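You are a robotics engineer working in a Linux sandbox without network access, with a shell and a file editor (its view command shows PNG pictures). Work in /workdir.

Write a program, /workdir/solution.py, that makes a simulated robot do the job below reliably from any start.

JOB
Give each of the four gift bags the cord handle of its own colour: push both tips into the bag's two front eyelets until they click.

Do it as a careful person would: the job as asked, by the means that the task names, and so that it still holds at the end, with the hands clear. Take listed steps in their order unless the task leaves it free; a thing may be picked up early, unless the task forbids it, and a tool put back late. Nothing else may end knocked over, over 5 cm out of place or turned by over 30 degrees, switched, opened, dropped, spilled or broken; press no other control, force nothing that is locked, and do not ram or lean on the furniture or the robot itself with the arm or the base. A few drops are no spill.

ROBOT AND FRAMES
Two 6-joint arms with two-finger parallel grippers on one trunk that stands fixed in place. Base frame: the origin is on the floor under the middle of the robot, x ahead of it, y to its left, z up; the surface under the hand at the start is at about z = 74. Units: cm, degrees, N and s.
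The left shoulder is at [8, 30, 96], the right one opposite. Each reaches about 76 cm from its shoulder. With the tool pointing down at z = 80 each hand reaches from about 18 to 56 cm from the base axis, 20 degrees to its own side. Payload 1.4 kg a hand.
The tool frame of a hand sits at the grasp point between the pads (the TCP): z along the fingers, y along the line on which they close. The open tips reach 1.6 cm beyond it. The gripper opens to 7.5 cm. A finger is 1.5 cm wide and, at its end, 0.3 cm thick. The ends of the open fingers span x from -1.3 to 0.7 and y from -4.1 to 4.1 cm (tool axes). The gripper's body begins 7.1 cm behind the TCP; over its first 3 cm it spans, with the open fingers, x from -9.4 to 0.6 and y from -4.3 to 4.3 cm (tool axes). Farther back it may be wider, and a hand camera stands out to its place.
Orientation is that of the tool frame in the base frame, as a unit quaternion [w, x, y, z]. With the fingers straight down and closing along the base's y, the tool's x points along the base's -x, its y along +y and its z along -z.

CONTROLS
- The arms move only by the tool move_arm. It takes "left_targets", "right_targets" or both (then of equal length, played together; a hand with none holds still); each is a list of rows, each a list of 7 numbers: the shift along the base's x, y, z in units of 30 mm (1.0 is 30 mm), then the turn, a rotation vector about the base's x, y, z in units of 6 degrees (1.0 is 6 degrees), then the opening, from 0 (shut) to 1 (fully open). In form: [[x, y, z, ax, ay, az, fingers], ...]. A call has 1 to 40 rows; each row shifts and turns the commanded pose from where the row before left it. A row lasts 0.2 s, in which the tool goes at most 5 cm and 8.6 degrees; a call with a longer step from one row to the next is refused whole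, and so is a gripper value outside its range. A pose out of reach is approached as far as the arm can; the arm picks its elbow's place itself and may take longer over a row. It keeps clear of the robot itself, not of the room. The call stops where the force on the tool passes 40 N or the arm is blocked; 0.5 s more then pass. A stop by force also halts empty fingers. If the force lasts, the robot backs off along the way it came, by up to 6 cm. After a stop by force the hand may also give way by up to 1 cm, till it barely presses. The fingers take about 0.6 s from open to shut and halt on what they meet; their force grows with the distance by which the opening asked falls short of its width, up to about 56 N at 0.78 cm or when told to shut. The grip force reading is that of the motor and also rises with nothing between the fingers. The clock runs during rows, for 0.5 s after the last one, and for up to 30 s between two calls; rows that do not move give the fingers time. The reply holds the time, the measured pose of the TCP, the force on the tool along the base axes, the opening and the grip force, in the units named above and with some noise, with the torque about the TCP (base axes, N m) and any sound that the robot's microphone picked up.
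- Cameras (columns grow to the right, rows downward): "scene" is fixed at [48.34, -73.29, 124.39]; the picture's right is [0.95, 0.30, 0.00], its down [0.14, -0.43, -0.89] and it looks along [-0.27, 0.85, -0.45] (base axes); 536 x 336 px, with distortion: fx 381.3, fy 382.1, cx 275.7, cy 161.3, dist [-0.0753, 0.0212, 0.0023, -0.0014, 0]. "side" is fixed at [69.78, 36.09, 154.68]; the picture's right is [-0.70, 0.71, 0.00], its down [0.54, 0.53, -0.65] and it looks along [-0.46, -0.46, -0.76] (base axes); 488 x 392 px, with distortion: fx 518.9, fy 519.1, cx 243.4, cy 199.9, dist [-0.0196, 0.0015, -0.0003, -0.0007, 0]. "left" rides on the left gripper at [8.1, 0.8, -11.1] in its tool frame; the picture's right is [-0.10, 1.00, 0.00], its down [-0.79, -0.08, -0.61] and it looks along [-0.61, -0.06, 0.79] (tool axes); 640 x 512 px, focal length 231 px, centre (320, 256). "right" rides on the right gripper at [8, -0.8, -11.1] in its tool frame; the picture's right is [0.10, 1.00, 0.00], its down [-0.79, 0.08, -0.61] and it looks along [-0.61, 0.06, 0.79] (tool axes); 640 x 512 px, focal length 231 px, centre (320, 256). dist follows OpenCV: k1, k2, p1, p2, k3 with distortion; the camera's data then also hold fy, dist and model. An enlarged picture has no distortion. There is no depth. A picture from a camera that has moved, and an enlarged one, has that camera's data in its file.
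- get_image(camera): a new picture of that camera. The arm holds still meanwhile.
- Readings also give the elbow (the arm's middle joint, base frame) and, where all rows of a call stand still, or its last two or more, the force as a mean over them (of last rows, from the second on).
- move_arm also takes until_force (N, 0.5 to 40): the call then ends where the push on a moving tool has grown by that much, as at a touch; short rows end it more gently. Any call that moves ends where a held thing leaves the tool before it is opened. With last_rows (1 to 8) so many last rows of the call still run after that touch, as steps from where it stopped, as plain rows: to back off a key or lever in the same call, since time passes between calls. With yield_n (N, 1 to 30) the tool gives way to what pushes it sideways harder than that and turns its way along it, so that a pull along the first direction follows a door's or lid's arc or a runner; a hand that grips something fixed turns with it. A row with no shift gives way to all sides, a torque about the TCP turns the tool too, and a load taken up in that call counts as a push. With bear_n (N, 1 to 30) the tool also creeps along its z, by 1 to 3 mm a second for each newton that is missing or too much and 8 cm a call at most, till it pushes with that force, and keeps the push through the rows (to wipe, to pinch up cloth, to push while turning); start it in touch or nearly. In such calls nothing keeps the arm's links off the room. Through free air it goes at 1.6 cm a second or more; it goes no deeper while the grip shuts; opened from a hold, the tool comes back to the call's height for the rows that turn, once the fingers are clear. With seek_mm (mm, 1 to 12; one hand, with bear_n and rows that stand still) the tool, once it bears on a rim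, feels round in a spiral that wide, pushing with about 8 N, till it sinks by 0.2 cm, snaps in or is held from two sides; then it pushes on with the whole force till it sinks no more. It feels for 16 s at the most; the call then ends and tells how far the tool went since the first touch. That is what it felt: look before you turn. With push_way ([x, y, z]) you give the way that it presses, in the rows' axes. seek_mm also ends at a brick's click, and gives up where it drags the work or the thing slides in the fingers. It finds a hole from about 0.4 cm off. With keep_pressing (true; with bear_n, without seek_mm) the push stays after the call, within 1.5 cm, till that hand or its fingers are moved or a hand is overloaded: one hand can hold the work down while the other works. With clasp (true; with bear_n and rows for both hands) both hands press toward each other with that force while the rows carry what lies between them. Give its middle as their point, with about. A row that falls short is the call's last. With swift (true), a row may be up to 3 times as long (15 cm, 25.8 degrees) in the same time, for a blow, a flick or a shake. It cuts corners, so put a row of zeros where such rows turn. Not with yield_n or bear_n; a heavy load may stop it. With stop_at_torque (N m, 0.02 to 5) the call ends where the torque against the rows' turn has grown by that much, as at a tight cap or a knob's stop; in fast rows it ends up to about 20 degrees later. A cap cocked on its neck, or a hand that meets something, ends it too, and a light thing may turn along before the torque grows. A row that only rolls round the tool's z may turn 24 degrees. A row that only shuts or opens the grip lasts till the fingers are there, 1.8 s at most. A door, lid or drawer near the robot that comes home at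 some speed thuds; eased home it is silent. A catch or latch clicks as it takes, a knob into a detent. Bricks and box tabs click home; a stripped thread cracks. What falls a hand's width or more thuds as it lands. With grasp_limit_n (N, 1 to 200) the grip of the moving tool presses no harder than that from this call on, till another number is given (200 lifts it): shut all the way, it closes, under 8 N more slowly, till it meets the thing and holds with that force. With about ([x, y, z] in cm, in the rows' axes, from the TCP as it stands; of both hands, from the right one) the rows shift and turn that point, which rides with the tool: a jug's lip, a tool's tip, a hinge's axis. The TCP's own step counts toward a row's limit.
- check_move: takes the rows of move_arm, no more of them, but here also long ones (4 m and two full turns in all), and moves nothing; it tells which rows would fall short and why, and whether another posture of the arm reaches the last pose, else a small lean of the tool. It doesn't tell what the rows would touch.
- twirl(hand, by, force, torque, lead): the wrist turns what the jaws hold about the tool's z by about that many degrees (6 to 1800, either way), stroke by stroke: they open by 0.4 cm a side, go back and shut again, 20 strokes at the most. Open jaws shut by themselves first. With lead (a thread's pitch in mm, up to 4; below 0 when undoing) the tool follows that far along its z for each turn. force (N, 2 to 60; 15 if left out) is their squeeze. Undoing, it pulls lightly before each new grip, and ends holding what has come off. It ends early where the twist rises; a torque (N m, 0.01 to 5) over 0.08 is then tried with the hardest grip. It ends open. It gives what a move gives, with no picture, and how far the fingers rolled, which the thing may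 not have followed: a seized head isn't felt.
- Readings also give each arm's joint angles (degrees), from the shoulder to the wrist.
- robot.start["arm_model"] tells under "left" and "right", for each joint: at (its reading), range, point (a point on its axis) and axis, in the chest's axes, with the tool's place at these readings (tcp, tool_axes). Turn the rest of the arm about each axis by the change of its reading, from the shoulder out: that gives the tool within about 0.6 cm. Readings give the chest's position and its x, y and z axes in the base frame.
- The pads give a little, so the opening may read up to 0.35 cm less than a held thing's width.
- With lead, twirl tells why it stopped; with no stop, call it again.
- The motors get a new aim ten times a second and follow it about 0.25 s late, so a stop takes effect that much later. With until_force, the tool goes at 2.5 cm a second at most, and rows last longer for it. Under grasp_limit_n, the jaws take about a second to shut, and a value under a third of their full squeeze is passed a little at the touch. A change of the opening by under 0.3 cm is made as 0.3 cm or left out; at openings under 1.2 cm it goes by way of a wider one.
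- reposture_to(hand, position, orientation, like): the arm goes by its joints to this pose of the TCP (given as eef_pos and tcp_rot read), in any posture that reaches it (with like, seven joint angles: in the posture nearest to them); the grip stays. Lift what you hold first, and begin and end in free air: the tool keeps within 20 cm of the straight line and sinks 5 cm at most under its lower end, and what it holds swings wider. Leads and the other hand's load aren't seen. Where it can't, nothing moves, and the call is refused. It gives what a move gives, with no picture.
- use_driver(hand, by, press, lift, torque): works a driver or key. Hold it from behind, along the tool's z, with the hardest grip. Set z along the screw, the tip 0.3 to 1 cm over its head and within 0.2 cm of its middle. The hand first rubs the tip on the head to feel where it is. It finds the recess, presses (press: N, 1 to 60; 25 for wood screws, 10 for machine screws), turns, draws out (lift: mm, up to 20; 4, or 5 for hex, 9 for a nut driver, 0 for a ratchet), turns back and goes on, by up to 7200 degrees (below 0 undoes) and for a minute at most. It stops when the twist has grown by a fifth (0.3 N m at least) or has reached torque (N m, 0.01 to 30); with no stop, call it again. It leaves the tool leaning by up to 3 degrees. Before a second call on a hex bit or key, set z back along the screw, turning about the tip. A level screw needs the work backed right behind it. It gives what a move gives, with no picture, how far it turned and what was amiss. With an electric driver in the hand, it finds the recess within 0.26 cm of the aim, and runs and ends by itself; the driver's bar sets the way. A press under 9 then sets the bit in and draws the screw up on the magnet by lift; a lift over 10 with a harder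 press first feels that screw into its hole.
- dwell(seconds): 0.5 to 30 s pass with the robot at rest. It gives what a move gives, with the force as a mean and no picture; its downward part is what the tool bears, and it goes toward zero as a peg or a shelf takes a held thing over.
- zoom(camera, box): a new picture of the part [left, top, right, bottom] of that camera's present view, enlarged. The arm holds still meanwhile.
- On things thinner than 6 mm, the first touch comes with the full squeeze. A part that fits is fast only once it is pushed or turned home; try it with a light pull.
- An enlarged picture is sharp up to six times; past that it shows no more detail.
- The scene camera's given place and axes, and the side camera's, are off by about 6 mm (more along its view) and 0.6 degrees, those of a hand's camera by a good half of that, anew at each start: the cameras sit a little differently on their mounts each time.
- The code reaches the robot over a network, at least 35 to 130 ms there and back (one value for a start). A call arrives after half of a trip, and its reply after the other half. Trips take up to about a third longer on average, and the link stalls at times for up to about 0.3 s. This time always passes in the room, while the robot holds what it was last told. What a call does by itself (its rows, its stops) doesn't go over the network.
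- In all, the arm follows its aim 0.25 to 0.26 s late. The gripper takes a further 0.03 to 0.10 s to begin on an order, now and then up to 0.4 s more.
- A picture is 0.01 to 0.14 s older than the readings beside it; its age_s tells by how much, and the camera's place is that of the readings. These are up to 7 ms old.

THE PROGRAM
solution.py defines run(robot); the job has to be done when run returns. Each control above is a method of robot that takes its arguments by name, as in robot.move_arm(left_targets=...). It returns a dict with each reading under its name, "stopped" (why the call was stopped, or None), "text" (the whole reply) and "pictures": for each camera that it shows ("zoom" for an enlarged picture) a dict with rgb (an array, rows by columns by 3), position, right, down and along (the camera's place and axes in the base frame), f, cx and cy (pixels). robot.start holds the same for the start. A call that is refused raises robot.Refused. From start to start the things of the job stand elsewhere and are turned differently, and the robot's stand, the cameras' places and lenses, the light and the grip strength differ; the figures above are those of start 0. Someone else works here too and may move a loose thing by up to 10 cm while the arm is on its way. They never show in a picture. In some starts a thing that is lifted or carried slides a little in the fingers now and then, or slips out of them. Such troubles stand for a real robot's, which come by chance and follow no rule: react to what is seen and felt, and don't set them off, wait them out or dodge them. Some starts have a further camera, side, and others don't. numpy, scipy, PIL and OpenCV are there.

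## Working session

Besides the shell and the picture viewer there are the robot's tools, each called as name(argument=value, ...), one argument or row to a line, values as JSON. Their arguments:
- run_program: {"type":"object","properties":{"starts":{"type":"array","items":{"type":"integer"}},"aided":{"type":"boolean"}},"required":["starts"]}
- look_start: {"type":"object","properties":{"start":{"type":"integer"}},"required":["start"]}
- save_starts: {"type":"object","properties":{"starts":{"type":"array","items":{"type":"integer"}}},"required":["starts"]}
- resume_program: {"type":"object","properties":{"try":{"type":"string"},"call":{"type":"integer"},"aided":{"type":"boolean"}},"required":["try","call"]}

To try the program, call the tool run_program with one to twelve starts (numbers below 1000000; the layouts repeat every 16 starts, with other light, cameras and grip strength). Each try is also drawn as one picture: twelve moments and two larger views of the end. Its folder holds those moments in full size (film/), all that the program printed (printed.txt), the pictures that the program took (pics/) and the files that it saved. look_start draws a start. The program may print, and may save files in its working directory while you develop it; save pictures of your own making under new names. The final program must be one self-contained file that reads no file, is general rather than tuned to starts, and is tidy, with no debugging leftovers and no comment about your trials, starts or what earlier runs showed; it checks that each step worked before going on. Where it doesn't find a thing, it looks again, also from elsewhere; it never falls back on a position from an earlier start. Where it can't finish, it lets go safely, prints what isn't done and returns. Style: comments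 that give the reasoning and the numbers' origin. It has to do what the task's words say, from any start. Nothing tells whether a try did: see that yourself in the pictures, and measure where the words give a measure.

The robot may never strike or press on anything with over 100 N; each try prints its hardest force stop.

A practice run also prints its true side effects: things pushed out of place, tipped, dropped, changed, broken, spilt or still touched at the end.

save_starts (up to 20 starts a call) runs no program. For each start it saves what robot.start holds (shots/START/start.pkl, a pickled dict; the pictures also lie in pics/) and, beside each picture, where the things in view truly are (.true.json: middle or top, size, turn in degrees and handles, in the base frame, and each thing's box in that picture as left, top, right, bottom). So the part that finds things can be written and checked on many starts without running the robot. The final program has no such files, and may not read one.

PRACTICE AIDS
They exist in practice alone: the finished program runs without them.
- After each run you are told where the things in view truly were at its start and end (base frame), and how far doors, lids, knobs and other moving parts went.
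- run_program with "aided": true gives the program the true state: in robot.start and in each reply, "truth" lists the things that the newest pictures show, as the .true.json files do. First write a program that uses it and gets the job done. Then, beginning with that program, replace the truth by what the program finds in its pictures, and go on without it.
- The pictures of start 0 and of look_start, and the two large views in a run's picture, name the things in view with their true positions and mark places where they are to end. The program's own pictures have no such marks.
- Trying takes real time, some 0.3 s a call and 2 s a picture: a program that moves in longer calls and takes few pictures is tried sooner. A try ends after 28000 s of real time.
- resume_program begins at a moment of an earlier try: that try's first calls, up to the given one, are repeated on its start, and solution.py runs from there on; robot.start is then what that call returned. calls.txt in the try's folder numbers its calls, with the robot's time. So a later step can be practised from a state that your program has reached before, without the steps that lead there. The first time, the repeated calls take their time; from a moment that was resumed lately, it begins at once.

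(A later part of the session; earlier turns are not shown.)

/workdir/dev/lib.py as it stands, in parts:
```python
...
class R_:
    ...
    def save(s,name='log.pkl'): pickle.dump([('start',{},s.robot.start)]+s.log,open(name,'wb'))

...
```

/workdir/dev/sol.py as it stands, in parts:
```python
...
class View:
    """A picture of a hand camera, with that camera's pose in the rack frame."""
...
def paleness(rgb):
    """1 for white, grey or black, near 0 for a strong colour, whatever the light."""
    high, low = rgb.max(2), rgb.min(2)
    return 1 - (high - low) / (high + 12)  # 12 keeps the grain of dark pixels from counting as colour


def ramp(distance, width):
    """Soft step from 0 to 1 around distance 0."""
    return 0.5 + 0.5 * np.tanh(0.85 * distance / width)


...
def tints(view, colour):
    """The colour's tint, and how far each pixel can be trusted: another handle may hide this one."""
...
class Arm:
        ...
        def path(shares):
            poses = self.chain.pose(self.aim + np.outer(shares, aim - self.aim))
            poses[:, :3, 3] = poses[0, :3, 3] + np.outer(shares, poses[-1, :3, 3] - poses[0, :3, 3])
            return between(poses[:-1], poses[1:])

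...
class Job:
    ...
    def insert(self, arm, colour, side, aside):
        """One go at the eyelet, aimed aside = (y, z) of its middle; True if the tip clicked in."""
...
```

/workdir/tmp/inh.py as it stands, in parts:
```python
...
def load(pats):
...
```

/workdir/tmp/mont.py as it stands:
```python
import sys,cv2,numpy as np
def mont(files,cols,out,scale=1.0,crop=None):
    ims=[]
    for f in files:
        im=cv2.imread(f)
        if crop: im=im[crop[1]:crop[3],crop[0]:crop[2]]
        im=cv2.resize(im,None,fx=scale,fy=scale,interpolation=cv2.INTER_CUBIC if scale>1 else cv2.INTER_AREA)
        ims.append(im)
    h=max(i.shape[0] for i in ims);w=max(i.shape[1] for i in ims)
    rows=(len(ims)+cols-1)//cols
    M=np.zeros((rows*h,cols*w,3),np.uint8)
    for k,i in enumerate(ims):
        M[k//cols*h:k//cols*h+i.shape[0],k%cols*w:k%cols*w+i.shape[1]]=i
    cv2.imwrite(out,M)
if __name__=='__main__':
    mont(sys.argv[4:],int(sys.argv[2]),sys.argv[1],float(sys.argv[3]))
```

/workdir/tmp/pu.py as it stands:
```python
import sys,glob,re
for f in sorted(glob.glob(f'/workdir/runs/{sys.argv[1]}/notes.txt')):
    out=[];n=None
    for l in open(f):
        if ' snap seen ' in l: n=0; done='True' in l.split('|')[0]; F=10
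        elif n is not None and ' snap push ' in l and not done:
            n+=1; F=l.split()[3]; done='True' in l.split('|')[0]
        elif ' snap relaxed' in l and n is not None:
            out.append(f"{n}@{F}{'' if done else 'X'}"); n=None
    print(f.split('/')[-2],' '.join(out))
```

run_program(
  starts=[859210,303202,4012,5008,6003,7019,8025,9031],
  aided=true,
)

```text
start 859210: the program ran to its end; ended at 497 s after 327 calls; force stops 0; side effects: none; picture: runs/033_start859210/film.png
truly, at the start (base frame, cm): red cord handle middle [36.9, 0.1, 74.3]; red handle tip middle [43.7, -1.1, 74.6], turned -121.0 degrees; red handle tip middle [41.1, -5.4, 74.6], turned -121.0 degrees; yellow cord handle middle [33.6, 20.9, 74.3]; yellow handle tip middle [40.5, 20.3, 74.6], turned -116.0 degrees; yellow handle tip middle [38.3, 15.8, 74.6], turned -116.0 degrees; blue cord handle middle [30.4, -12.7, 73.9]; blue handle tip middle [37.1, -11.3, 74.6], turned -99.0 degrees; blue handle tip middle [36.3, -16.2, 74.6], turned -99.0 degrees; green cord handle middle [41.0, 12.0, 74.3]; green handle tip middle [47.9, 12.8, 74.6], turned -104.0 degrees; green handle tip middle [46.6, 8.0, 74.6], turned -104.0 degrees; feed plate middle [52.5, 36.5, 75.3], turned 0.0 degrees; bridge middle [44.5, 44.2, 74.6], turned -90.0 degrees
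truly, at the end (base frame, cm): red cord handle middle [48.0, 19.6, 81.2]; red handle tip middle [51.3, 22.4, 85.3], turned 90.0 degrees; red handle tip middle [51.3, 17.4, 85.3], turned -90.0 degrees; yellow cord handle middle [47.9, 7.5, 81.4]; yellow handle tip middle [51.3, 4.8, 85.4], turned 89.0 degrees; yellow handle tip middle [51.3, 9.8, 85.3], turned -90.0 degrees; blue cord handle middle [47.9, -5.4, 81.2]; blue handle tip middle [51.3, -7.8, 85.3], turned -90.0 degrees; blue handle tip middle [51.3, -2.8, 85.3], turned 90.0 degrees; green cord handle middle [48.0, -18.1, 81.1]; green handle tip middle [51.3, -15.4, 85.3], turned -92.0 degrees; green handle tip middle [51.3, -20.4, 85.3], turned -90.0 degrees; bridge middle [44.5, 44.2, 74.6], turned -90.0 degrees; bridge middle [44.5, 49.8, 74.6], turned -90.0 degrees; feed plate middle [52.5, 36.5, 75.3], turned 0.0 degrees; side cheek middle [60.0, 45.0, 78.1], turned -90.0 degrees
All four handles are fitted.
done {'red': [0, 1], 'yellow': [1, 0], 'green': [0, 1], 'blue': [0, 1]} clock 496.7

start 303202: the program ran to its end; ended at 463 s after 315 calls; force stops 2, the hardest at 40 N; side effects: none; picture: runs/033_start303202/film.png
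truly, at the start (base frame, cm): red cord handle middle [34.7, -4.2, 74.3]; red handle tip middle [41.3, -2.2, 74.6], turned -94.0 degrees; red handle tip middle [40.9, -7.2, 74.6], turned -94.0 degrees; yellow cord handle middle [30.5, 21.8, 74.3]; yellow handle tip middle [37.3, 22.9, 74.6], turned -102.0 degrees; yellow handle tip middle [36.3, 18.0, 74.6], turned -102.0 degrees; blue cord handle middle [33.2, -25.7, 74.3]; blue handle tip middle [37.1, -20.0, 74.6], turned -55.0 degrees; blue handle tip middle [39.9, -24.1, 74.6], turned -55.0 degrees; green cord handle middle [33.9, 7.5, 74.3]; green handle tip middle [40.8, 6.6, 74.6], turned -119.0 degrees; green handle tip middle [38.4, 2.3, 74.6], turned -119.0 degrees; feed plate middle [47.5, 36.5, 75.3], turned 0.0 degrees
truly, at the end (base frame, cm): red cord handle middle [43.0, 20.2, 81.2]; red handle tip middle [46.2, 22.4, 85.3], turned -90.0 degrees; red handle tip middle [46.3, 17.4, 85.3], turned 100.0 degrees; yellow cord handle middle [42.9, 7.5, 81.3]; yellow handle tip middle [46.3, 4.8, 85.3], turned 90.0 degrees; yellow handle tip middle [46.3, 9.8, 85.3], turned -90.0 degrees; blue cord handle middle [43.0, -5.0, 81.2]; blue handle tip middle [46.3, -2.8, 85.3], turned -90.0 degrees; blue handle tip middle [46.3, -7.8, 85.3], turned 91.0 degrees; green cord handle middle [43.0, -18.2, 81.3]; green handle tip middle [46.3, -15.4, 85.3], turned 85.0 degrees; green handle tip middle [46.3, -20.4, 85.3], turned -90.0 degrees; bridge middle [39.5, 44.2, 74.6], turned -90.0 degrees; bridge middle [39.5, 49.8, 74.6], turned -90.0 degrees; feed plate middle [47.5, 36.5, 75.3], turned 0.0 degrees; bearing block middle [37.3, 56.8, 75.3], turned -90.0 degrees
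All four handles are fitted.
done {'red': [1, 0], 'yellow': [1, 0], 'green': [0, 1], 'blue': [1, 0]} clock 462.5

start 4012: the program ran to its end; ended at 495 s after 326 calls; force stops 0; side effects: none; picture: runs/033_start4012/film.png
truly, at the start (base frame, cm): red cord handle middle [32.3, 3.4, 74.3]; red handle tip middle [39.2, 3.2, 74.6], turned -112.0 degrees; red handle tip middle [37.3, -1.4, 74.6], turned -112.0 degrees; yellow cord handle middle [34.7, 25.6, 74.3]; yellow handle tip middle [39.0, 31.0, 74.6], turned -60.0 degrees; yellow handle tip middle [41.5, 26.7, 74.6], turned -60.0 degrees; blue cord handle middle [27.6, -10.2, 74.3]; blue handle tip middle [33.5, -6.6, 74.6], turned -80.0 degrees; blue handle tip middle [34.4, -11.5, 74.6], turned -80.0 degrees; green cord handle middle [28.5, 13.1, 74.3]; green handle tip middle [33.4, 17.9, 74.6], turned -67.0 degrees; green handle tip middle [35.4, 13.3, 74.6], turned -67.0 degrees; feed plate middle [47.5, 46.5, 75.3], turned 0.0 degrees; bridge middle [39.5, 54.2, 74.6], turned -90.0 degrees; bridge middle [39.5, 59.8, 74.6], turned -90.0 degrees; side cheek middle [55.0, 55.0, 78.1], turned -90.0 degrees
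truly, at the end (base frame, cm): red cord handle middle [43.0, 30.1, 81.1]; red handle tip middle [46.3, 27.4, 85.2], turned 90.0 degrees; red handle tip middle [46.3, 32.4, 85.3], turned -90.0 degrees; yellow cord handle middle [43.0, 17.0, 81.2]; yellow handle tip middle [46.3, 19.8, 85.3], turned 90.0 degrees; yellow handle tip middle [46.2, 14.8, 85.3], turned -90.0 degrees; blue cord handle middle [42.9, 4.8, 81.3]; blue handle tip middle [46.3, 2.2, 85.3], turned 90.0 degrees; blue handle tip middle [46.3, 7.2, 85.3], turned -89.0 degrees; green cord handle middle [43.0, -8.1, 81.2]; green handle tip middle [46.3, -5.4, 85.3], turned 78.0 degrees; green handle tip middle [46.3, -10.4, 85.3], turned -90.0 degrees; bridge middle [39.5, 54.2, 74.6], turned -90.0 degrees; feed plate middle [47.5, 46.5, 75.3], turned 0.0 degrees; bridge middle [39.5, 59.8, 74.6], turned -90.0 degrees; side cheek middle [55.0, 55.0, 78.1], turned -90.0 degrees
All four handles are fitted.
done {'red': [1, 0], 'yellow': [0, 1], 'green': [0, 1], 'blue': [1, 0]} clock 494.8

start 5008: the program ran to its end; ended at 493 s after 318 calls; force stops 0; side effects: none; picture: runs/033_start5008/film.png
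truly, at the start (base frame, cm): red cord handle middle [30.5, -12.9, 74.3]; red handle tip middle [36.1, -8.9, 74.6], turned -76.0 degrees; red handle tip middle [37.3, -13.7, 74.6], turned -76.0 degrees; yellow cord handle middle [27.4, 8.7, 74.3]; yellow handle tip middle [34.3, 8.7, 74.6], turned -111.0 degrees; yellow handle tip middle [32.5, 4.1, 74.6], turned -111.0 degrees; blue cord handle middle [33.6, -21.2, 74.3]; blue handle tip middle [40.4, -19.6, 74.6], turned -98.0 degrees; blue handle tip middle [39.7, -24.6, 74.6], turned -98.0 degrees; green cord handle middle [32.6, -1.6, 74.3]; green handle tip middle [38.0, 2.7, 74.6], turned -73.0 degrees; green handle tip middle [39.5, -2.1, 74.6], turned -73.0 degrees; feed plate middle [47.5, 26.5, 75.3], turned 0.0 degrees; bridge middle [39.5, 34.2, 74.6], turned -90.0 degrees
truly, at the end (base frame, cm): red cord handle middle [43.0, 10.2, 81.3]; red handle tip middle [46.3, 12.4, 85.3], turned -90.0 degrees; red handle tip middle [46.3, 7.4, 85.3], turned 91.0 degrees; yellow cord handle middle [43.0, -2.4, 81.2]; yellow handle tip middle [46.3, -0.2, 85.3], turned -90.0 degrees; yellow handle tip middle [46.3, -5.2, 85.3], turned 102.0 degrees; blue cord handle middle [43.0, -15.1, 81.1]; blue handle tip middle [46.2, -12.8, 85.2], turned -89.0 degrees; blue handle tip middle [46.3, -17.8, 85.3], turned 90.0 degrees; green cord handle middle [43.0, -27.8, 81.2]; green handle tip middle [46.3, -30.4, 85.3], turned 90.0 degrees; green handle tip middle [46.3, -25.4, 85.3], turned -90.0 degrees; bridge middle [39.5, 39.8, 74.6], turned -90.0 degrees; bridge middle [39.5, 34.2, 74.6], turned -90.0 degrees; feed plate middle [47.5, 26.5, 75.3], turned 0.0 degrees; side cheek middle [55.0, 35.0, 78.1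], turned -90.0 degrees
All four handles are fitted.
done {'red': [1, 0], 'yellow': [1, 0], 'green': [1, 0], 'blue': [1, 0]} clock 492.6

start 6003: the program ran to its end; ended at 451 s after 307 calls; force stops 1, the hardest at 40 N; side effects: none; picture: runs/033_start6003/film.png
truly, at the start (base frame, cm): red cord handle middle [36.6, -6.1, 74.3]; red handle tip middle [43.5, -7.0, 74.6], turned -118.0 degrees; red handle tip middle [41.1, -11.4, 74.6], turned -118.0 degrees; yellow cord handle middle [31.1, 19.0, 74.1]; yellow handle tip middle [37.5, 21.6, 74.6], turned -90.0 degrees; yellow handle tip middle [37.5, 16.6, 74.6], turned -90.0 degrees; blue cord handle middle [34.0, -17.3, 74.3]; blue handle tip middle [40.5, -15.0, 74.6], turned -91.0 degrees; blue handle tip middle [40.4, -20.0, 74.6], turned -91.0 degrees; green cord handle middle [38.9, 4.3, 74.3]; green handle tip middle [44.2, 8.7, 74.6], turned -72.0 degrees; green handle tip middle [45.8, 3.9, 74.6], turned -72.0 degrees; feed plate middle [52.5, 36.5, 75.3], turned 0.0 degrees; bridge middle [44.5, 44.2, 74.6], turned -90.0 degrees
truly, at the end (base frame, cm): red cord handle middle [47.9, 20.0, 81.3]; red handle tip middle [51.3, 17.4, 85.3], turned 90.0 degrees; red handle tip middle [51.3, 22.4, 85.3], turned -90.0 degrees; yellow cord handle middle [47.9, 7.4, 81.3]; yellow handle tip middle [51.3, 4.8, 85.3], turned 90.0 degrees; yellow handle tip middle [51.3, 9.8, 85.3], turned -90.0 degrees; blue cord handle middle [48.0, -5.6, 81.2]; blue handle tip middle [51.3, -2.8, 85.3], turned 89.0 degrees; blue handle tip middle [51.3, -7.8, 85.3], turned -90.0 degrees; green cord handle middle [47.9, -17.8, 81.3]; green handle tip middle [51.3, -20.4, 85.3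], turned 89.0 degrees; green handle tip middle [51.3, -15.4, 85.3], turned -90.0 degrees; bridge middle [44.5, 44.2, 74.6], turned -90.0 degrees; bridge middle [44.5, 49.8, 74.6], turned -90.0 degrees; bearing block middle [42.3, 56.8, 75.3], turned -90.0 degrees; feed plate middle [52.5, 36.5, 75.3], turned 0.0 degrees
All four handles are fitted.
done {'red': [1, 0], 'yellow': [1, 0], 'green': [1, 0], 'blue': [0, 1]} clock 450.5

start 7019: the program ran to its end; ended at 710 s after 425 calls; force stops 1, the hardest at 40 N; side effects: none; picture: runs/033_start7019/film.png
truly, at the start (base frame, cm): red cord handle middle [35.3, -3.8, 74.3]; red handle tip middle [40.7, 0.5, 74.6], turned -72.0 degrees; red handle tip middle [42.2, -4.2, 74.6], turned -72.0 degrees; yellow cord handle middle [30.6, 9.1, 74.0]; yellow handle tip middle [36.7, 12.1, 74.6], turned -86.0 degrees; yellow handle tip middle [37.1, 7.1, 74.6], turned -86.0 degrees; blue cord handle middle [35.6, -16.5, 74.3]; blue handle tip middle [42.5, -17.5, 74.6], turned -119.0 degrees; blue handle tip middle [40.0, -21.9, 74.6], turned -119.0 degrees; green cord handle middle [37.8, 8.5, 74.3]; green handle tip middle [42.9, 13.3, 74.6], turned -76.0 degrees; green handle tip middle [44.1, 8.5, 74.6], turned -76.0 degrees; feed plate middle [52.5, 36.5, 75.3], turned 0.0 degrees; bridge middle [44.5, 44.2, 74.6], turned -90.0 degrees
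truly, at the end (base frame, cm): red cord handle middle [48.0, 19.6, 81.3]; red handle tip middle [51.3, 22.4, 85.4], turned 84.0 degrees; red handle tip middle [51.3, 17.4, 85.3], turned -90.0 degrees; yellow cord handle middle [48.2, 7.7, 81.2]; yellow handle tip middle [51.3, 4.8, 85.3], turned 90.0 degrees; yellow handle tip middle [51.3, 9.8, 85.3], turned -89.0 degrees; blue cord handle middle [47.9, -5.4, 81.2]; blue handle tip middle [51.3, -7.8, 85.3], turned -91.0 degrees; blue handle tip middle [51.3, -2.8, 85.3], turned 90.0 degrees; green cord handle middle [48.1, -17.5, 81.3]; green handle tip middle [51.2, -15.4, 85.3], turned -90.0 degrees; green handle tip middle [51.2, -20.4, 85.3], turned 90.0 degrees; bridge middle [44.5, 44.2, 74.6], turned -90.0 degrees; bridge middle [44.5, 49.8, 74.6], turned -90.0 degrees; feed plate middle [52.5, 36.5, 75.3], turned 0.0 degrees; bearing block middle [42.3, 56.8, 75.3], turned -90.0 degrees
Setback: the right hand doesn't hold the yellow tip.
Setback: the right hand doesn't hold the yellow tip.
Setback: the right hand doesn't hold the yellow tip.
All four handles are fitted.
done {'red': [0, 1], 'yellow': [1, 0], 'green': [1, 0], 'blue': [0, 1]} clock 710.0

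start 8025: the program ran to its end; ended at 510 s after 325 calls; force stops 0; side effects: none; picture: runs/033_start8025/film.png
truly, at the start (base frame, cm): red cord handle middle [38.3, -10.3, 74.3]; red handle tip middle [43.4, -5.6, 74.6], turned -69.0 degrees; red handle tip middle [45.2, -10.3, 74.6], turned -69.0 degrees; yellow cord handle middle [29.9, 19.2, 73.6]; yellow handle tip middle [36.3, 21.0, 74.6], turned -95.0 degrees; yellow handle tip middle [35.9, 16.2, 74.6], turned -95.0 degrees; blue cord handle middle [29.3, -14.2, 73.0]; blue handle tip middle [33.4, -10.4, 74.6], turned -80.0 degrees; blue handle tip middle [36.5, -15.5, 74.6], turned -84.0 degrees; green cord handle middle [37.6, 11.6, 74.3]; green handle tip middle [44.5, 12.0, 74.6], turned -108.0 degrees; green handle tip middle [42.9, 7.2, 74.6], turned -108.0 degrees
truly, at the end (base frame, cm): red cord handle middle [48.0, 20.1, 81.2]; red handle tip middle [51.3, 22.4, 85.3], turned -90.0 degrees; red handle tip middle [51.3, 17.4, 85.3], turned 88.0 degrees; yellow cord handle middle [48.0, 7.7, 81.1]; yellow handle tip middle [51.2, 9.8, 85.3], turned -90.0 degrees; yellow handle tip middle [51.3, 4.8, 85.2], turned 72.0 degrees; blue cord handle middle [47.9, -5.7, 81.2]; blue handle tip middle [51.2, -2.8, 85.3], turned 90.0 degrees; blue handle tip middle [51.3, -7.8, 85.3], turned -90.0 degrees; green cord handle middle [48.0, -17.8, 81.3]; green handle tip middle [51.3, -20.4, 85.3], turned 90.0 degrees; green handle tip middle [51.3, -15.4, 85.3], turned -90.0 degrees; bridge middle [44.5, 44.2, 74.6], turned -90.0 degrees; bridge middle [44.5, 49.8, 74.6], turned -90.0 degrees; bearing block middle [42.3, 56.8, 75.3], turned -90.0 degrees; feed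 plate middle [52.5, 36.5, 75.3], turned 0.0 degrees
All four handles are fitted.
done {'red': [1, 0], 'yellow': [1, 0], 'green': [1, 0], 'blue': [0, 1]} clock 509.6

start 9031: the program ran to its end; ended at 481 s after 322 calls; force stops 0; side effects: none; picture: runs/033_start9031/film.png
truly, at the start (base frame, cm): red cord handle middle [35.8, -14.0, 74.3]; red handle tip middle [41.4, -9.9, 74.6], turned -75.0 degrees; red handle tip middle [42.7, -14.7, 74.6], turned -75.0 degrees; yellow cord handle middle [32.9, 17.9, 74.3]; yellow handle tip middle [39.6, 16.1, 74.6], turned -126.0 degrees; yellow handle tip middle [36.6, 12.1, 74.6], turned -126.0 degrees; blue cord handle middle [31.0, -24.3, 74.3]; blue handle tip middle [36.7, -20.3, 74.6], turned -76.0 degrees; blue handle tip middle [37.8, -25.2, 74.6], turned -76.0 degrees; green cord handle middle [33.9, 2.5, 74.3]; green handle tip middle [40.8, 2.2, 74.6], turned -114.0 degrees; green handle tip middle [38.7, -2.4, 74.6], turned -114.0 degrees; feed plate middle [47.5, 31.5, 75.3], turned 0.0 degrees; bridge middle [39.5, 39.2, 74.6], turned -90.0 degrees
truly, at the end (base frame, cm): red cord handle middle [43.1, 15.2, 81.1]; red handle tip middle [46.3, 17.4, 85.3], turned -90.0 degrees; red handle tip middle [46.3, 12.4, 85.3], turned 90.0 degrees; yellow cord handle middle [43.0, 2.7, 81.2]; yellow handle tip middle [46.3, 4.8, 85.3], turned -90.0 degrees; yellow handle tip middle [46.3, -0.2, 85.3], turned 89.0 degrees; blue cord handle middle [43.0, -10.6, 81.1]; blue handle tip middle [46.2, -12.8, 85.3], turned -88.0 degrees; blue handle tip middle [46.3, -7.8, 85.3], turned 90.0 degrees; green cord handle middle [43.0, -22.6, 81.1]; green handle tip middle [46.3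, -20.4, 85.2], turned -90.0 degrees; green handle tip middle [46.3, -25.4, 85.3], turned 89.0 degrees; bridge middle [39.5, 39.2, 74.6], turned -90.0 degrees; bridge middle [39.5, 44.8, 74.6], turned -90.0 degrees; bearing block middle [37.3, 51.8, 75.3], turned -90.0 degrees; feed plate middle [47.5, 31.5, 75.3], turned 0.0 degrees
All four handles are fitted.
done {'red': [1, 0], 'yellow': [1, 0], 'green': [1, 0], 'blue': [0, 1]} clock 481.1
```

```bash
cd /workdir; cp tmp/final_next.py solution.py; R=$(ls runs | tail -1 | cut -c1-3); for d in runs/${R}_*; do echo == $d; grep -E ">>|trouble|shift|drag" $d/notes.txt | grep -v "heard: snap'\] None" | cut -c1-170; done; python3 tmp/pu.py "${R}_*"; python3 tmp/corner.py "${R}_*" | head -3 | fold -w 220
```

```text
== runs/033_start303202
81 >> ['stopped in row 2 (right hand): the force on the tool passed its limit at 40 N (the readings are from after the stop); the commanded pose is now the measured one']
282 >> ['stopped in row 2 (right hand): the force on the tool passed its limit at 40 N (the readings are from after the stop); the commanded pose is now the measured one'
== runs/033_start4012
== runs/033_start5008
== runs/033_start6003
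78 >> ['stopped in row 2 (right hand): the force on the tool passed its limit at 40 N (the readings are from after the stop); the commanded pose is now the measured one']
== runs/033_start7019
115 >> ['stopped in row 2 (left hand): the force on the tool passed its limit at 40 N (the readings are from after the stop); the commanded pose is now the measured one']
250 shift yellow right 0.08 [-8.57  5.64] 89.48 [-8.    5.64] 0.0
262 snap trouble the right hand doesn't hold the yellow tip | [-15.3  11.1   0.6] 4 90 | [-8.5  7.9  0.6] 93 90
271 shift yellow right 0.03 [-8.67  5.57] 83.79 [-8.    5.57] 0.0
283 snap trouble the right hand doesn't hold the yellow tip | [-15.3  11.1   0.6] 4 90 | [-8.3  8.2  0.8] 70 74
291 shift yellow right 0.08 [-8.09  5.7 ] 93.57 [-8.   5.7] 0.0
302 snap trouble the right hand doesn't hold the yellow tip | [-15.3  11.1   0.6] 5 90 | [-8.3  8.1  0.7] 89 82
310 shift yellow right 0.29 [-8.54  7.  ] 104.14 [-8.  7.] 0.0
== runs/033_start8025
== runs/033_start859210
== runs/033_start9031
033_start303202 4@14 3@14 2@12 4@14 2@12 1@12 1@12 1@12
033_start4012 4@14 1@12 1@12 4@14 1@12 4@14 1@12 1@12
033_start5008 3@14 2@12 3@14 1@12 4@14 1@12 1@12 1@12
033_start6003 1@12 2@12 1@12 1@12 1@12 1@12 4@14 1@12
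033_start7019 2@12 1@12 1@12 3@14 4@14 3@14 2@12 4@14
033_start8025 0@10 3@14 1@12 5@16 2@12 4@14 4@14 1@12
033_start859210 3@14 1@12 2@12 4@14 3@14 1@12 1@12 3@14
033_start9031 4@14 1@12 3@14 3@14 1@12 5@16 1@12 2@12
-0.79/-0.47:1 -0.63/-0.50:2 -0.54/-0.42:1 -0.53/-0.47:5 -0.50/-0.50:1 -0.49/-0.49:2 -0.45/-0.51:4 -0.42/-0.52:1 -0.39/-0.48:1 -0.38/-0.51:2 -0.38/-0.50:4 -0.38/-0.51:1 -0.37/-0.52:3 -0.36/-0.50:3 -0.33/-0.53:1 -0.33/-0.5
1:1 -0.30/-0.52:3 -0.30/-0.53:3 -0.30/-0.52:1 -0.28/-0.51:4 -0.27/-0.51:4 -0.27/-0.51:3 -0.26/-0.53:2 -0.25/-0.53:1 -0.25/-0.52:1 -0.24/-0.52:1 -0.24/-0.52:0 -0.24/-0.53:4 -0.24/-0.52:4 -0.23/-0.54:1 -0.22/-0.53:2 -0.22/
-0.53:3 -0.21/-0.52:4 -0.21/-0.55:2 -0.20/-0.53:3 -0.19/-0.50:1 -0.19/-0.50:4 -0.18/-0.52:5 -0.17/-0.52:3 -0.17/-0.51:1 -0.16/-0.52:4 -0.16/-0.56:1 -0.15/-0.51:2 -0.14/-0.54:3 -0.14/-0.50:1 -0.14/-0.53:3 -0.13/-0.53:4 -0
.13/-0.52:4 -0.10/-0.49:4 -0.09/-0.55:1 -0.07/-0.53:1 -0.07/-0.53:1 -0.06/-0.53:2 -0.05/-0.51:1 -0.04/-0.53:4 -0.04/-0.52:1 -0.03/-0.52:1 -0.00/-0.50:1 0.01/-0.54:3 0.01/-0.53:1 0.05/-0.55:1 0.05/-0.50:2 0.06/-0.52:1 0.0
9/-0.51:1
corner x,z, dx, dz, land x, hover x
[-0.22 -0.52 -0.05  0.02 -0.14 -0.06] [0.17 0.02 0.15 0.07 0.14 0.08]
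```

```bash
cd /workdir; awk '$1>=238 && $1<=312' runs/033_start7019/notes.txt | grep -v -E "marks|urgency" | cut -c1-150 | head -60; python3 - <<'EOF'
import glob,os
L=[l.split() for l in open('runs/033_start7019/calls.txt') if 'move_arm' not in l]
P=[p for p in sorted(glob.glob('runs/033_start7019/pics/*.png')) if not os.path.basename(p).startswith('000')]
sel=[(l[0],p) for l,p in zip(L,P) if 243<=int(l[0])<=280 and 'scene' not in p]
print(len(L),len(P),[(n,os.path.basename(p)) for n,p in sel])
os.system('python3 tmp/mont.py tmp/m.png 4 0.55 '+' '.join(p for n,p in sel[:12]))
EOF
```

```text
238 move right [ -2.11 -21.55  12.33] [ 0.35  0.02 -0.1   0.22 -1.39 -0.3 ] [ 0.01  0.09  0.89 -2.39  0.24  0.2 ] [-1. -1.  1. -1. -1.  1.] [-9.2  0.5
238 snap push 12 [ 0.62 -0.01  0.02] False | [ -0.8 -16.4  11.3] 0 90 | [ -1.1 -21.4  11.3] 181 89
239 move right [ -2.11 -21.26  12.33] [ 0.34 -0.04  0.03 -0.1  -0.03 -0.06] [-0.16  0.57 -0.9   0.29  0.02 -0.15] [ 1.  1. -1.  1.  1. -1.] [-17.4  -3
239 snap push 12 [ 0.66  0.05 -0.03] False | [ -0.8 -16.4  11.3] 0 90 | [ -1.1 -21.4  11.3] 180 90
240 >> ['heard: snap'] None
240 move right [ -2.11 -21.55  12.33] [ 0.03 -0.01 -0.1   0.5  -0.53 -0.12] [-0.15 -0.12  0.79 -1.28 -0.31  0.23] [-1. -1.  1. -1. -1.  1.] [-8.7  0.6
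240 snap push 14 [0.96 0.   0.07] True | [ -0.8 -16.4  11.3] 0 90 | [ -0.8 -21.4  11.3] 180 89
241 move right [ -2.11 -21.4   12.34] [ 0.03 -0.03 -0.02 -0.48  0.52  0.04] [ 0.07  0.37 -0.82  1.04  0.28 -0.19] [ 1.  1. -1.  1.  1. -1.] [-18.3  -2
241 snap push 14 [0.98 0.03 0.04] True | [ -0.8 -16.4  11.3] 0 90 | [ -0.8 -21.4  11.3] 180 91
242 snap relaxed [ 0.63  0.01 -0.18] True | [ -0.8 -16.4  11.3] 0 90 | [ -0.8 -21.4  11.3] 180 90
244 move right [ -6.47 -21.41  16.19] [-0.22  0.13 -0.25 -0.08  0.62  0.25] [ 0.21  0.21  0.05  0.37 -0.1   0.03] [ 1. -1.  1.  1.  1.  1.] [ 2.8 -0.3
245 snap released | [ -0.8 -16.4  11.3] 0 90 | [ -0.8 -21.4  11.3] 180 90
246 move right [-26.85 -39.95  27.02] [ 0.22 -0.05 -0.39  0.73  1.16 -0.24] [-0.18  1.59 -0.44  0.19 -0.3   0.06] [-1. -1. -1.  1. -1. -1.] [-0.5  1.1
247 move left [-13.    0.   17.5] [-0.87  0.72 -0.03  1.13  1.72  0.28] [-0.08 -0.71  1.22  1.56 -0.22  0.23] [ 1.  1. -1. -1.  1.  1.] [-3.9  3.5 -1.
249 cand yellow [-14.78  10.38 -17.18] 0.11 -0.0
250 cand yellow [-8.57  5.64 89.48] 0.13 1.0
250 scan 0 True r: y:(-8.6 5.6 89) g: b:
250 shift yellow right 0.08 [-8.57  5.64] 89.48 [-8.    5.64] 0.0
251 move left [-24.28  36.    27.03] [ 1.    0.18  0.21  0.18 -1.01  0.01] [ 0.15  1.32 -1.95 -0.39 -0.1   0.16] [-1. -1.  1.  1. -1. -1.] [ 0.1 -0.1 
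252 move right [-12.01   4.59  15.8 ] [ 0.03  0.14 -0.27 -0.02  0.77  0.13] [-0.06  0.94 -0.98  0.62 -0.5   0.06] [ 1.  1. -1. -1. -1. -1.] [-3.7 -1.6
253 move right [-8.58  4.59  5.49] [-0.12  0.29 -0.42  0.06  0.37  0.18] [ 0.26  0.82 -0.48 -0.2  -0.2   0.23] [-1.  1. -1. -1. -1. -1.] [-3.  -1.6  0
255 hover [ 0.77 -0.1  -2.46] 0.11
256 move right [-8.33  5.14  3.77] [-0.01  0.06 -0.44 -0.04  0.31 -0.04] [ 0.01  0.74 -0.33 -0.2  -0.12  0.13] [ 1.  1.  1. -1.  1.  1.] [ 0.2 -0.2  1
257 move right [-8.33  5.14  2.77] [-0.23 -0.08 -0.34 -0.34  0.28  0.29] [ 0.1   0.26  0.19  0.1  -0.   -0.25] [ 0.07  1.   -0.21 -1.   -0.97  1.  ] [
258 move right [-8.33  5.14  2.77] [-0.05  0.   -0.06 -0.08  0.22  0.19] [-0.01  0.19 -0.31  0.42 -0.16 -0.16] [ 0.81  1.    1.    0.85 -0.03 -1.  ] [
259 land [ 0.09  0.07 -0.07  0.03 -0.03  0.06] [ 0.  -0.8  1.2]
261 shut 0.0
262 snap trouble the right hand doesn't hold the yellow tip | [-15.3  11.1   0.6] 4 90 | [-8.5  7.9  0.6] 93 90
264 move right [-8.68  4.96  6.  ] [ 0.08  0.24  0.37  0.19 -0.18  0.02] [ 0.16 -0.13 -0.58  0.37  0.02  0.17] [-0.07 -1.   -1.    1.   -1.   -1.  ] [
265 move right [-12.15   4.71  15.8 ] [ 0.17  0.19  0.09  0.03 -0.12 -0.26] [ 0.1   0.35 -0.73  0.11  0.22  0.33] [ 1. -1.  1.  1.  1.  1.] [ 2.6  1.9
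266 move right [-26.71 -39.91  27.02] [ 0.96 -0.52 -0.15  0.34  0.23  1.41] [-0.32  2.51 -2.03 -0.16 -0.25 -1.73] [-1. -1.  1.  1.  1.  1.] [-2.2  0.8
267 move left [-13.     4.71  17.5 ] [-0.32  0.14 -0.04  0.3   0.58 -0.08] [ 0.06 -0.15  0.33  0.46 -0.09 -0.  ] [ 1.  1. -1. -1.  1.  1.] [-3.4  3.1 
269 cand yellow [-15.84  10.78   1.76] 0.11 0.11
270 cand yellow [-8.67  5.57 83.79] 0.13 1.0
271 cand yellow [-14.41  10.72   5.94] 0.07 0.0
271 scan 4.71 True r: y:(-8.7 5.6 84) g: b:
271 shift yellow right 0.03 [-8.67  5.57] 83.79 [-8.    5.57] 0.0
272 move left [-24.28  36.05  27.02] [ 0.93  0.19  0.23  0.19 -1.01  0.08] [ 0.07  1.19 -1.85 -0.36 -0.09  0.15] [-1. -1.  1.  1. -1. -1.] [-0.2 -0.1 
273 move right [-12.22   4.52  15.8 ] [0.14 0.24 0.27 0.27 0.09 0.27] [-0.    0.41 -1.21  0.74 -0.37 -0.11] [ 1.  1. -1. -1. -1. -1.] [-2.8 -2.5  0.3]
274 move right [-8.78  4.52  5.49] [-0.07  0.02 -0.07  0.37  0.28  0.12] [-0.1   0.05  0.2  -0.27 -0.52  0.05] [-1.  1. -1. -1. -1. -1.] [-3.8 -0.8  2
276 hover [0.71 0.16 8.87] 0.06
277 move right [-8.55  5.05  3.71] [ 0.02  0.23  0.18  0.28 -0.23  0.56] [ 0.13  0.05 -0.44  0.26 -0.27 -0.41] [-1.  1. -1.  1. -1. -1.] [-4.4 -2.4  1
278 move right [-8.55  5.05  2.71] [-0.02 -0.21 -0.15 -0.18  0.34 -0.36] [-0.18  0.04  0.22  0.    0.03  0.23] [ 1.  1. -1. -1. -1. -1.] [-3.2 -2.3  1
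280 land [-0.14 -0.33  0.12 -0.29  0.74 -0.59] [-3.  -2.4  1.3]
282 shut 0.1
283 snap trouble the right hand doesn't hold the yellow tip | [-15.3  11.1   0.6] 4 90 | [-8.3  8.2  0.8] 70 74
285 move right [-8.25  5.57  6.  ] [ 0.05  0.17  0.23  0.15 -0.05  0.16] [ 0.08  0.03 -0.57  0.42 -0.11 -0.03] [-0.02 -1.   -1.    1.   -0.01 -0.02] [
286 move right [-11.64   5.4   15.8 ] [ 0.09  0.31 -0.03  0.07 -0.19 -0.02] [ 0.25  0.42 -0.56 -0.18  0.19  0.25] [ 1. -1.  1.  1.  1.  1.] [3.3 2.3 0
287 move right [-26.7  -39.9   27.01] [ 1.03 -0.51 -0.22  0.07 -0.5   1.55] [-0.2   1.94 -1.46 -0.93 -0.22 -1.74] [-1. -1.  1.  1.  1.  1.] [-1.7  1.8
288 move left [-13.    5.4  17.5] [-0.35  0.09 -0.08 -0.1   0.56  0.22] [ 0.   -0.37  0.76  0.03 -0.36  0.28] [ 1.  1. -1. -1.  1.  1.] [-2.5  3.2 -1.
290 cand yellow [-15.85  10.75  -2.24] 0.1 -0.0
291 cand yellow [-8.09  5.7  93.57] 0.14 1.0
291 scan 5.4 True r: y:(-8.1 5.7 94) g: b:
291 shift yellow right 0.08 [-8.09  5.7 ] 93.57 [-8.   5.7] 0.0
292 move left [-24.27  36.06  27.  ] [ 0.88  0.22  0.09  0.06 -0.82  0.06] [-0.07  1.27 -1.6  -0.48 -0.16 -0.  ] [-1. -1.  1.  1. -1. -1.] [-0.3 -0.6 
293 move right [-11.46   4.65  15.8 ] [-0.43 -0.24 -0.26 -0.67  1.22  0.1 ] [ 0.01  0.17 -0.03  1.22 -0.24  0.02] [ 1.  1. -1. -1. -1. -1.] [-3.9 -2.3
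294 move right [-8.03  4.65  5.49] [-0.14 -0.09 -0.09  0.03  0.4   0.16] [-0.08  0.04  0.11  0.23 -0.33 -0.14] [-1.  1. -1. -1. -1. -1.] [-3.7 -1.7  1
296 hover [ 0.8  -0.04  1.  ] 0.09
297 move right [-7.81  5.21  3.78] [-0.1  -0.15 -0.15 -0.25  0.47 -0.04] [-0.09  0.17 -0.08  0.46 -0.08 -0.02] [ 1.  1. -1. -1. -1. -1.] [-2.5 -2.9  0
298 move right [-7.81  5.21  2.78] [-0.05  0.21  0.12 -0.08  0.21  0.21] [ 0.2   0.26 -0.87  0.82 -0.06  0.02] [-0.75  1.    1.   -1.   -0.7  -0.2 ] [
141 141 [('248', '284_left.png'), ('249', '285_zoom.png'), ('250', '286_zoom.png'), ('254', '291_right.png'), ('255', '292_zoom.png'), ('268', '305_left.png'), ('269', '306_zoom.png'), ('270', '307_zoom.png'), ('271', '308_zoom.png'), ('275', '313_right.png'), ('276', '314_zoom.png')]
```

View /workdir/tmp/m.png

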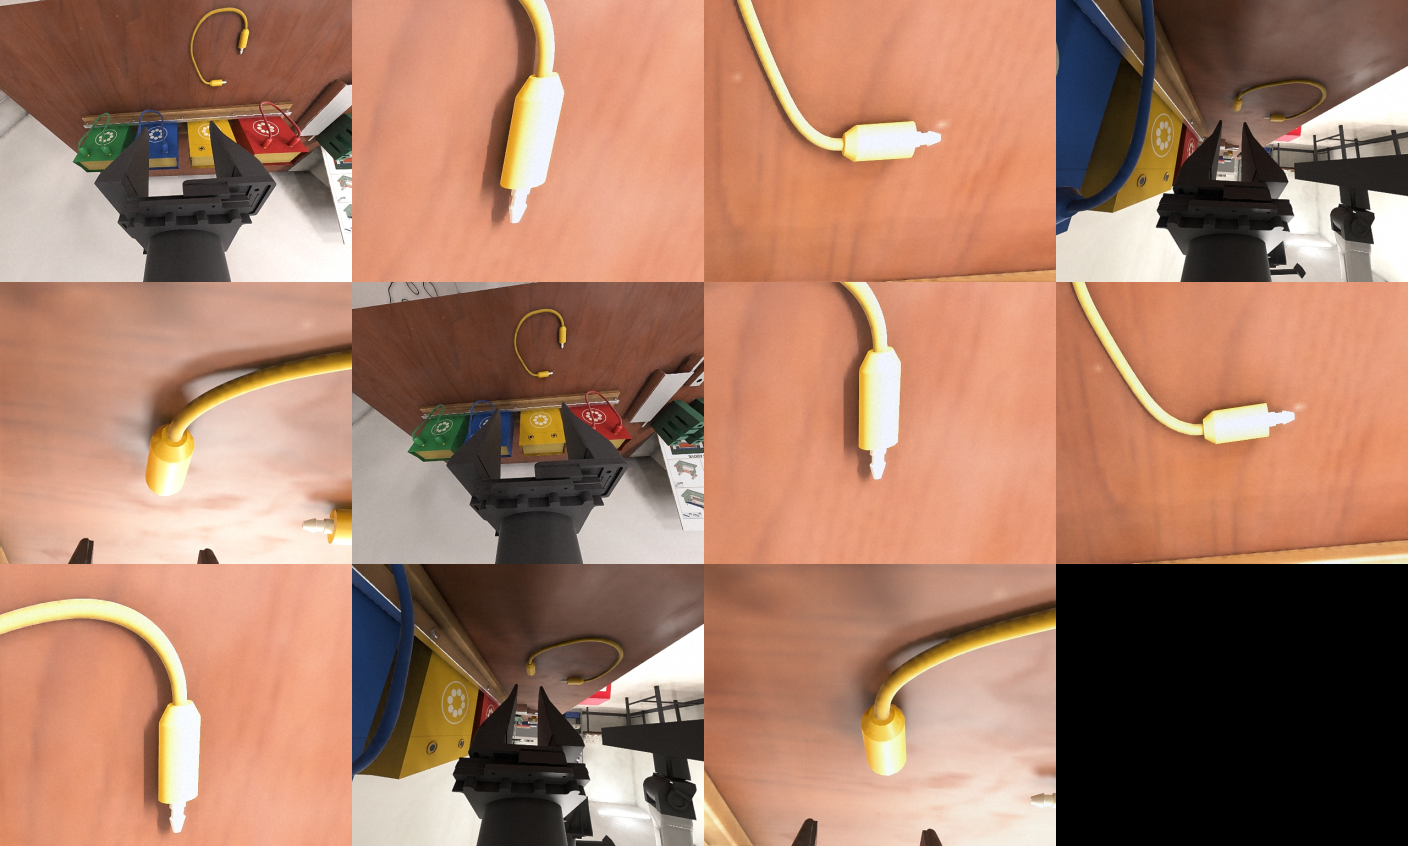

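```bash
cd /workdir; python3 - <<'EOF'
import sys,json; sys.path.insert(0,'dev')
import numpy as np, sol, cv2
from PIL import Image
rows=[]
for n in (285,286,292):
    j=json.load(open(f'runs/033_start7019/pics/{n}_zoom.json')); j['rgb']=np.array(Image.open(f'runs/033_start7019/pics/{n}_zoom.png'))
    v=sol.View(j,np.eye(4)); own=sol.tints(v,'yellow')[0]; d=v.rgb.min(2)
    white=sol.ramp(sol.paleness(v.rgb)-0.74,0.05)*sol.ramp(d-1.5*np.median(d),8)
    rows.append(np.hstack([v.rgb,np.dstack([own*255]*3),np.dstack([white*255]*3)]))
    print(n,'median',np.median(v.rgb.reshape(-1,3),0))
    if n==286:
        print([tuple(int(x) for x in cv2.blur(v.rgb,(3,3))[r,320]) for r in range(215,300,8)])
        print([tuple(int(x) for x in cv2.blur(v.rgb,(3,3))[250,c]) for c in range(372,440,8)])
Image.fromarray(np.vstack(rows).astype(np.uint8)).resize((1152,922)).save('tmp/m.png')
j=np.array(Image.open('runs/033_start7019/pics/284_left.png')); print(j[148:154,395],np.median(j[20:160,250:500].reshape(-1,3),0))
EOF
```

```text
285 median [231.7709  157.82178 127.34273]
286 median [221.43893 141.38284 103.61984]
[(168, 103, 70), (170, 122, 64), (240, 243, 210), (242, 244, 238), (242, 244, 252), (242, 246, 254), (243, 245, 253), (241, 244, 245), (244, 248, 226), (241, 241, 172), (195, 117, 80)]
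[(243, 245, 254), (242, 245, 254), (241, 244, 254), (242, 246, 254), (242, 245, 253), (241, 244, 251), (240, 243, 253), (246, 245, 254), (233, 158, 121)]
292 median [210.04555 160.69058 139.32175]
[[253 207  75]
 [255 221 102]
 [255 234 123]
 [255 230 116]
 [252 210  83]
 [248 199  62]] [124.  75.  57.]
```

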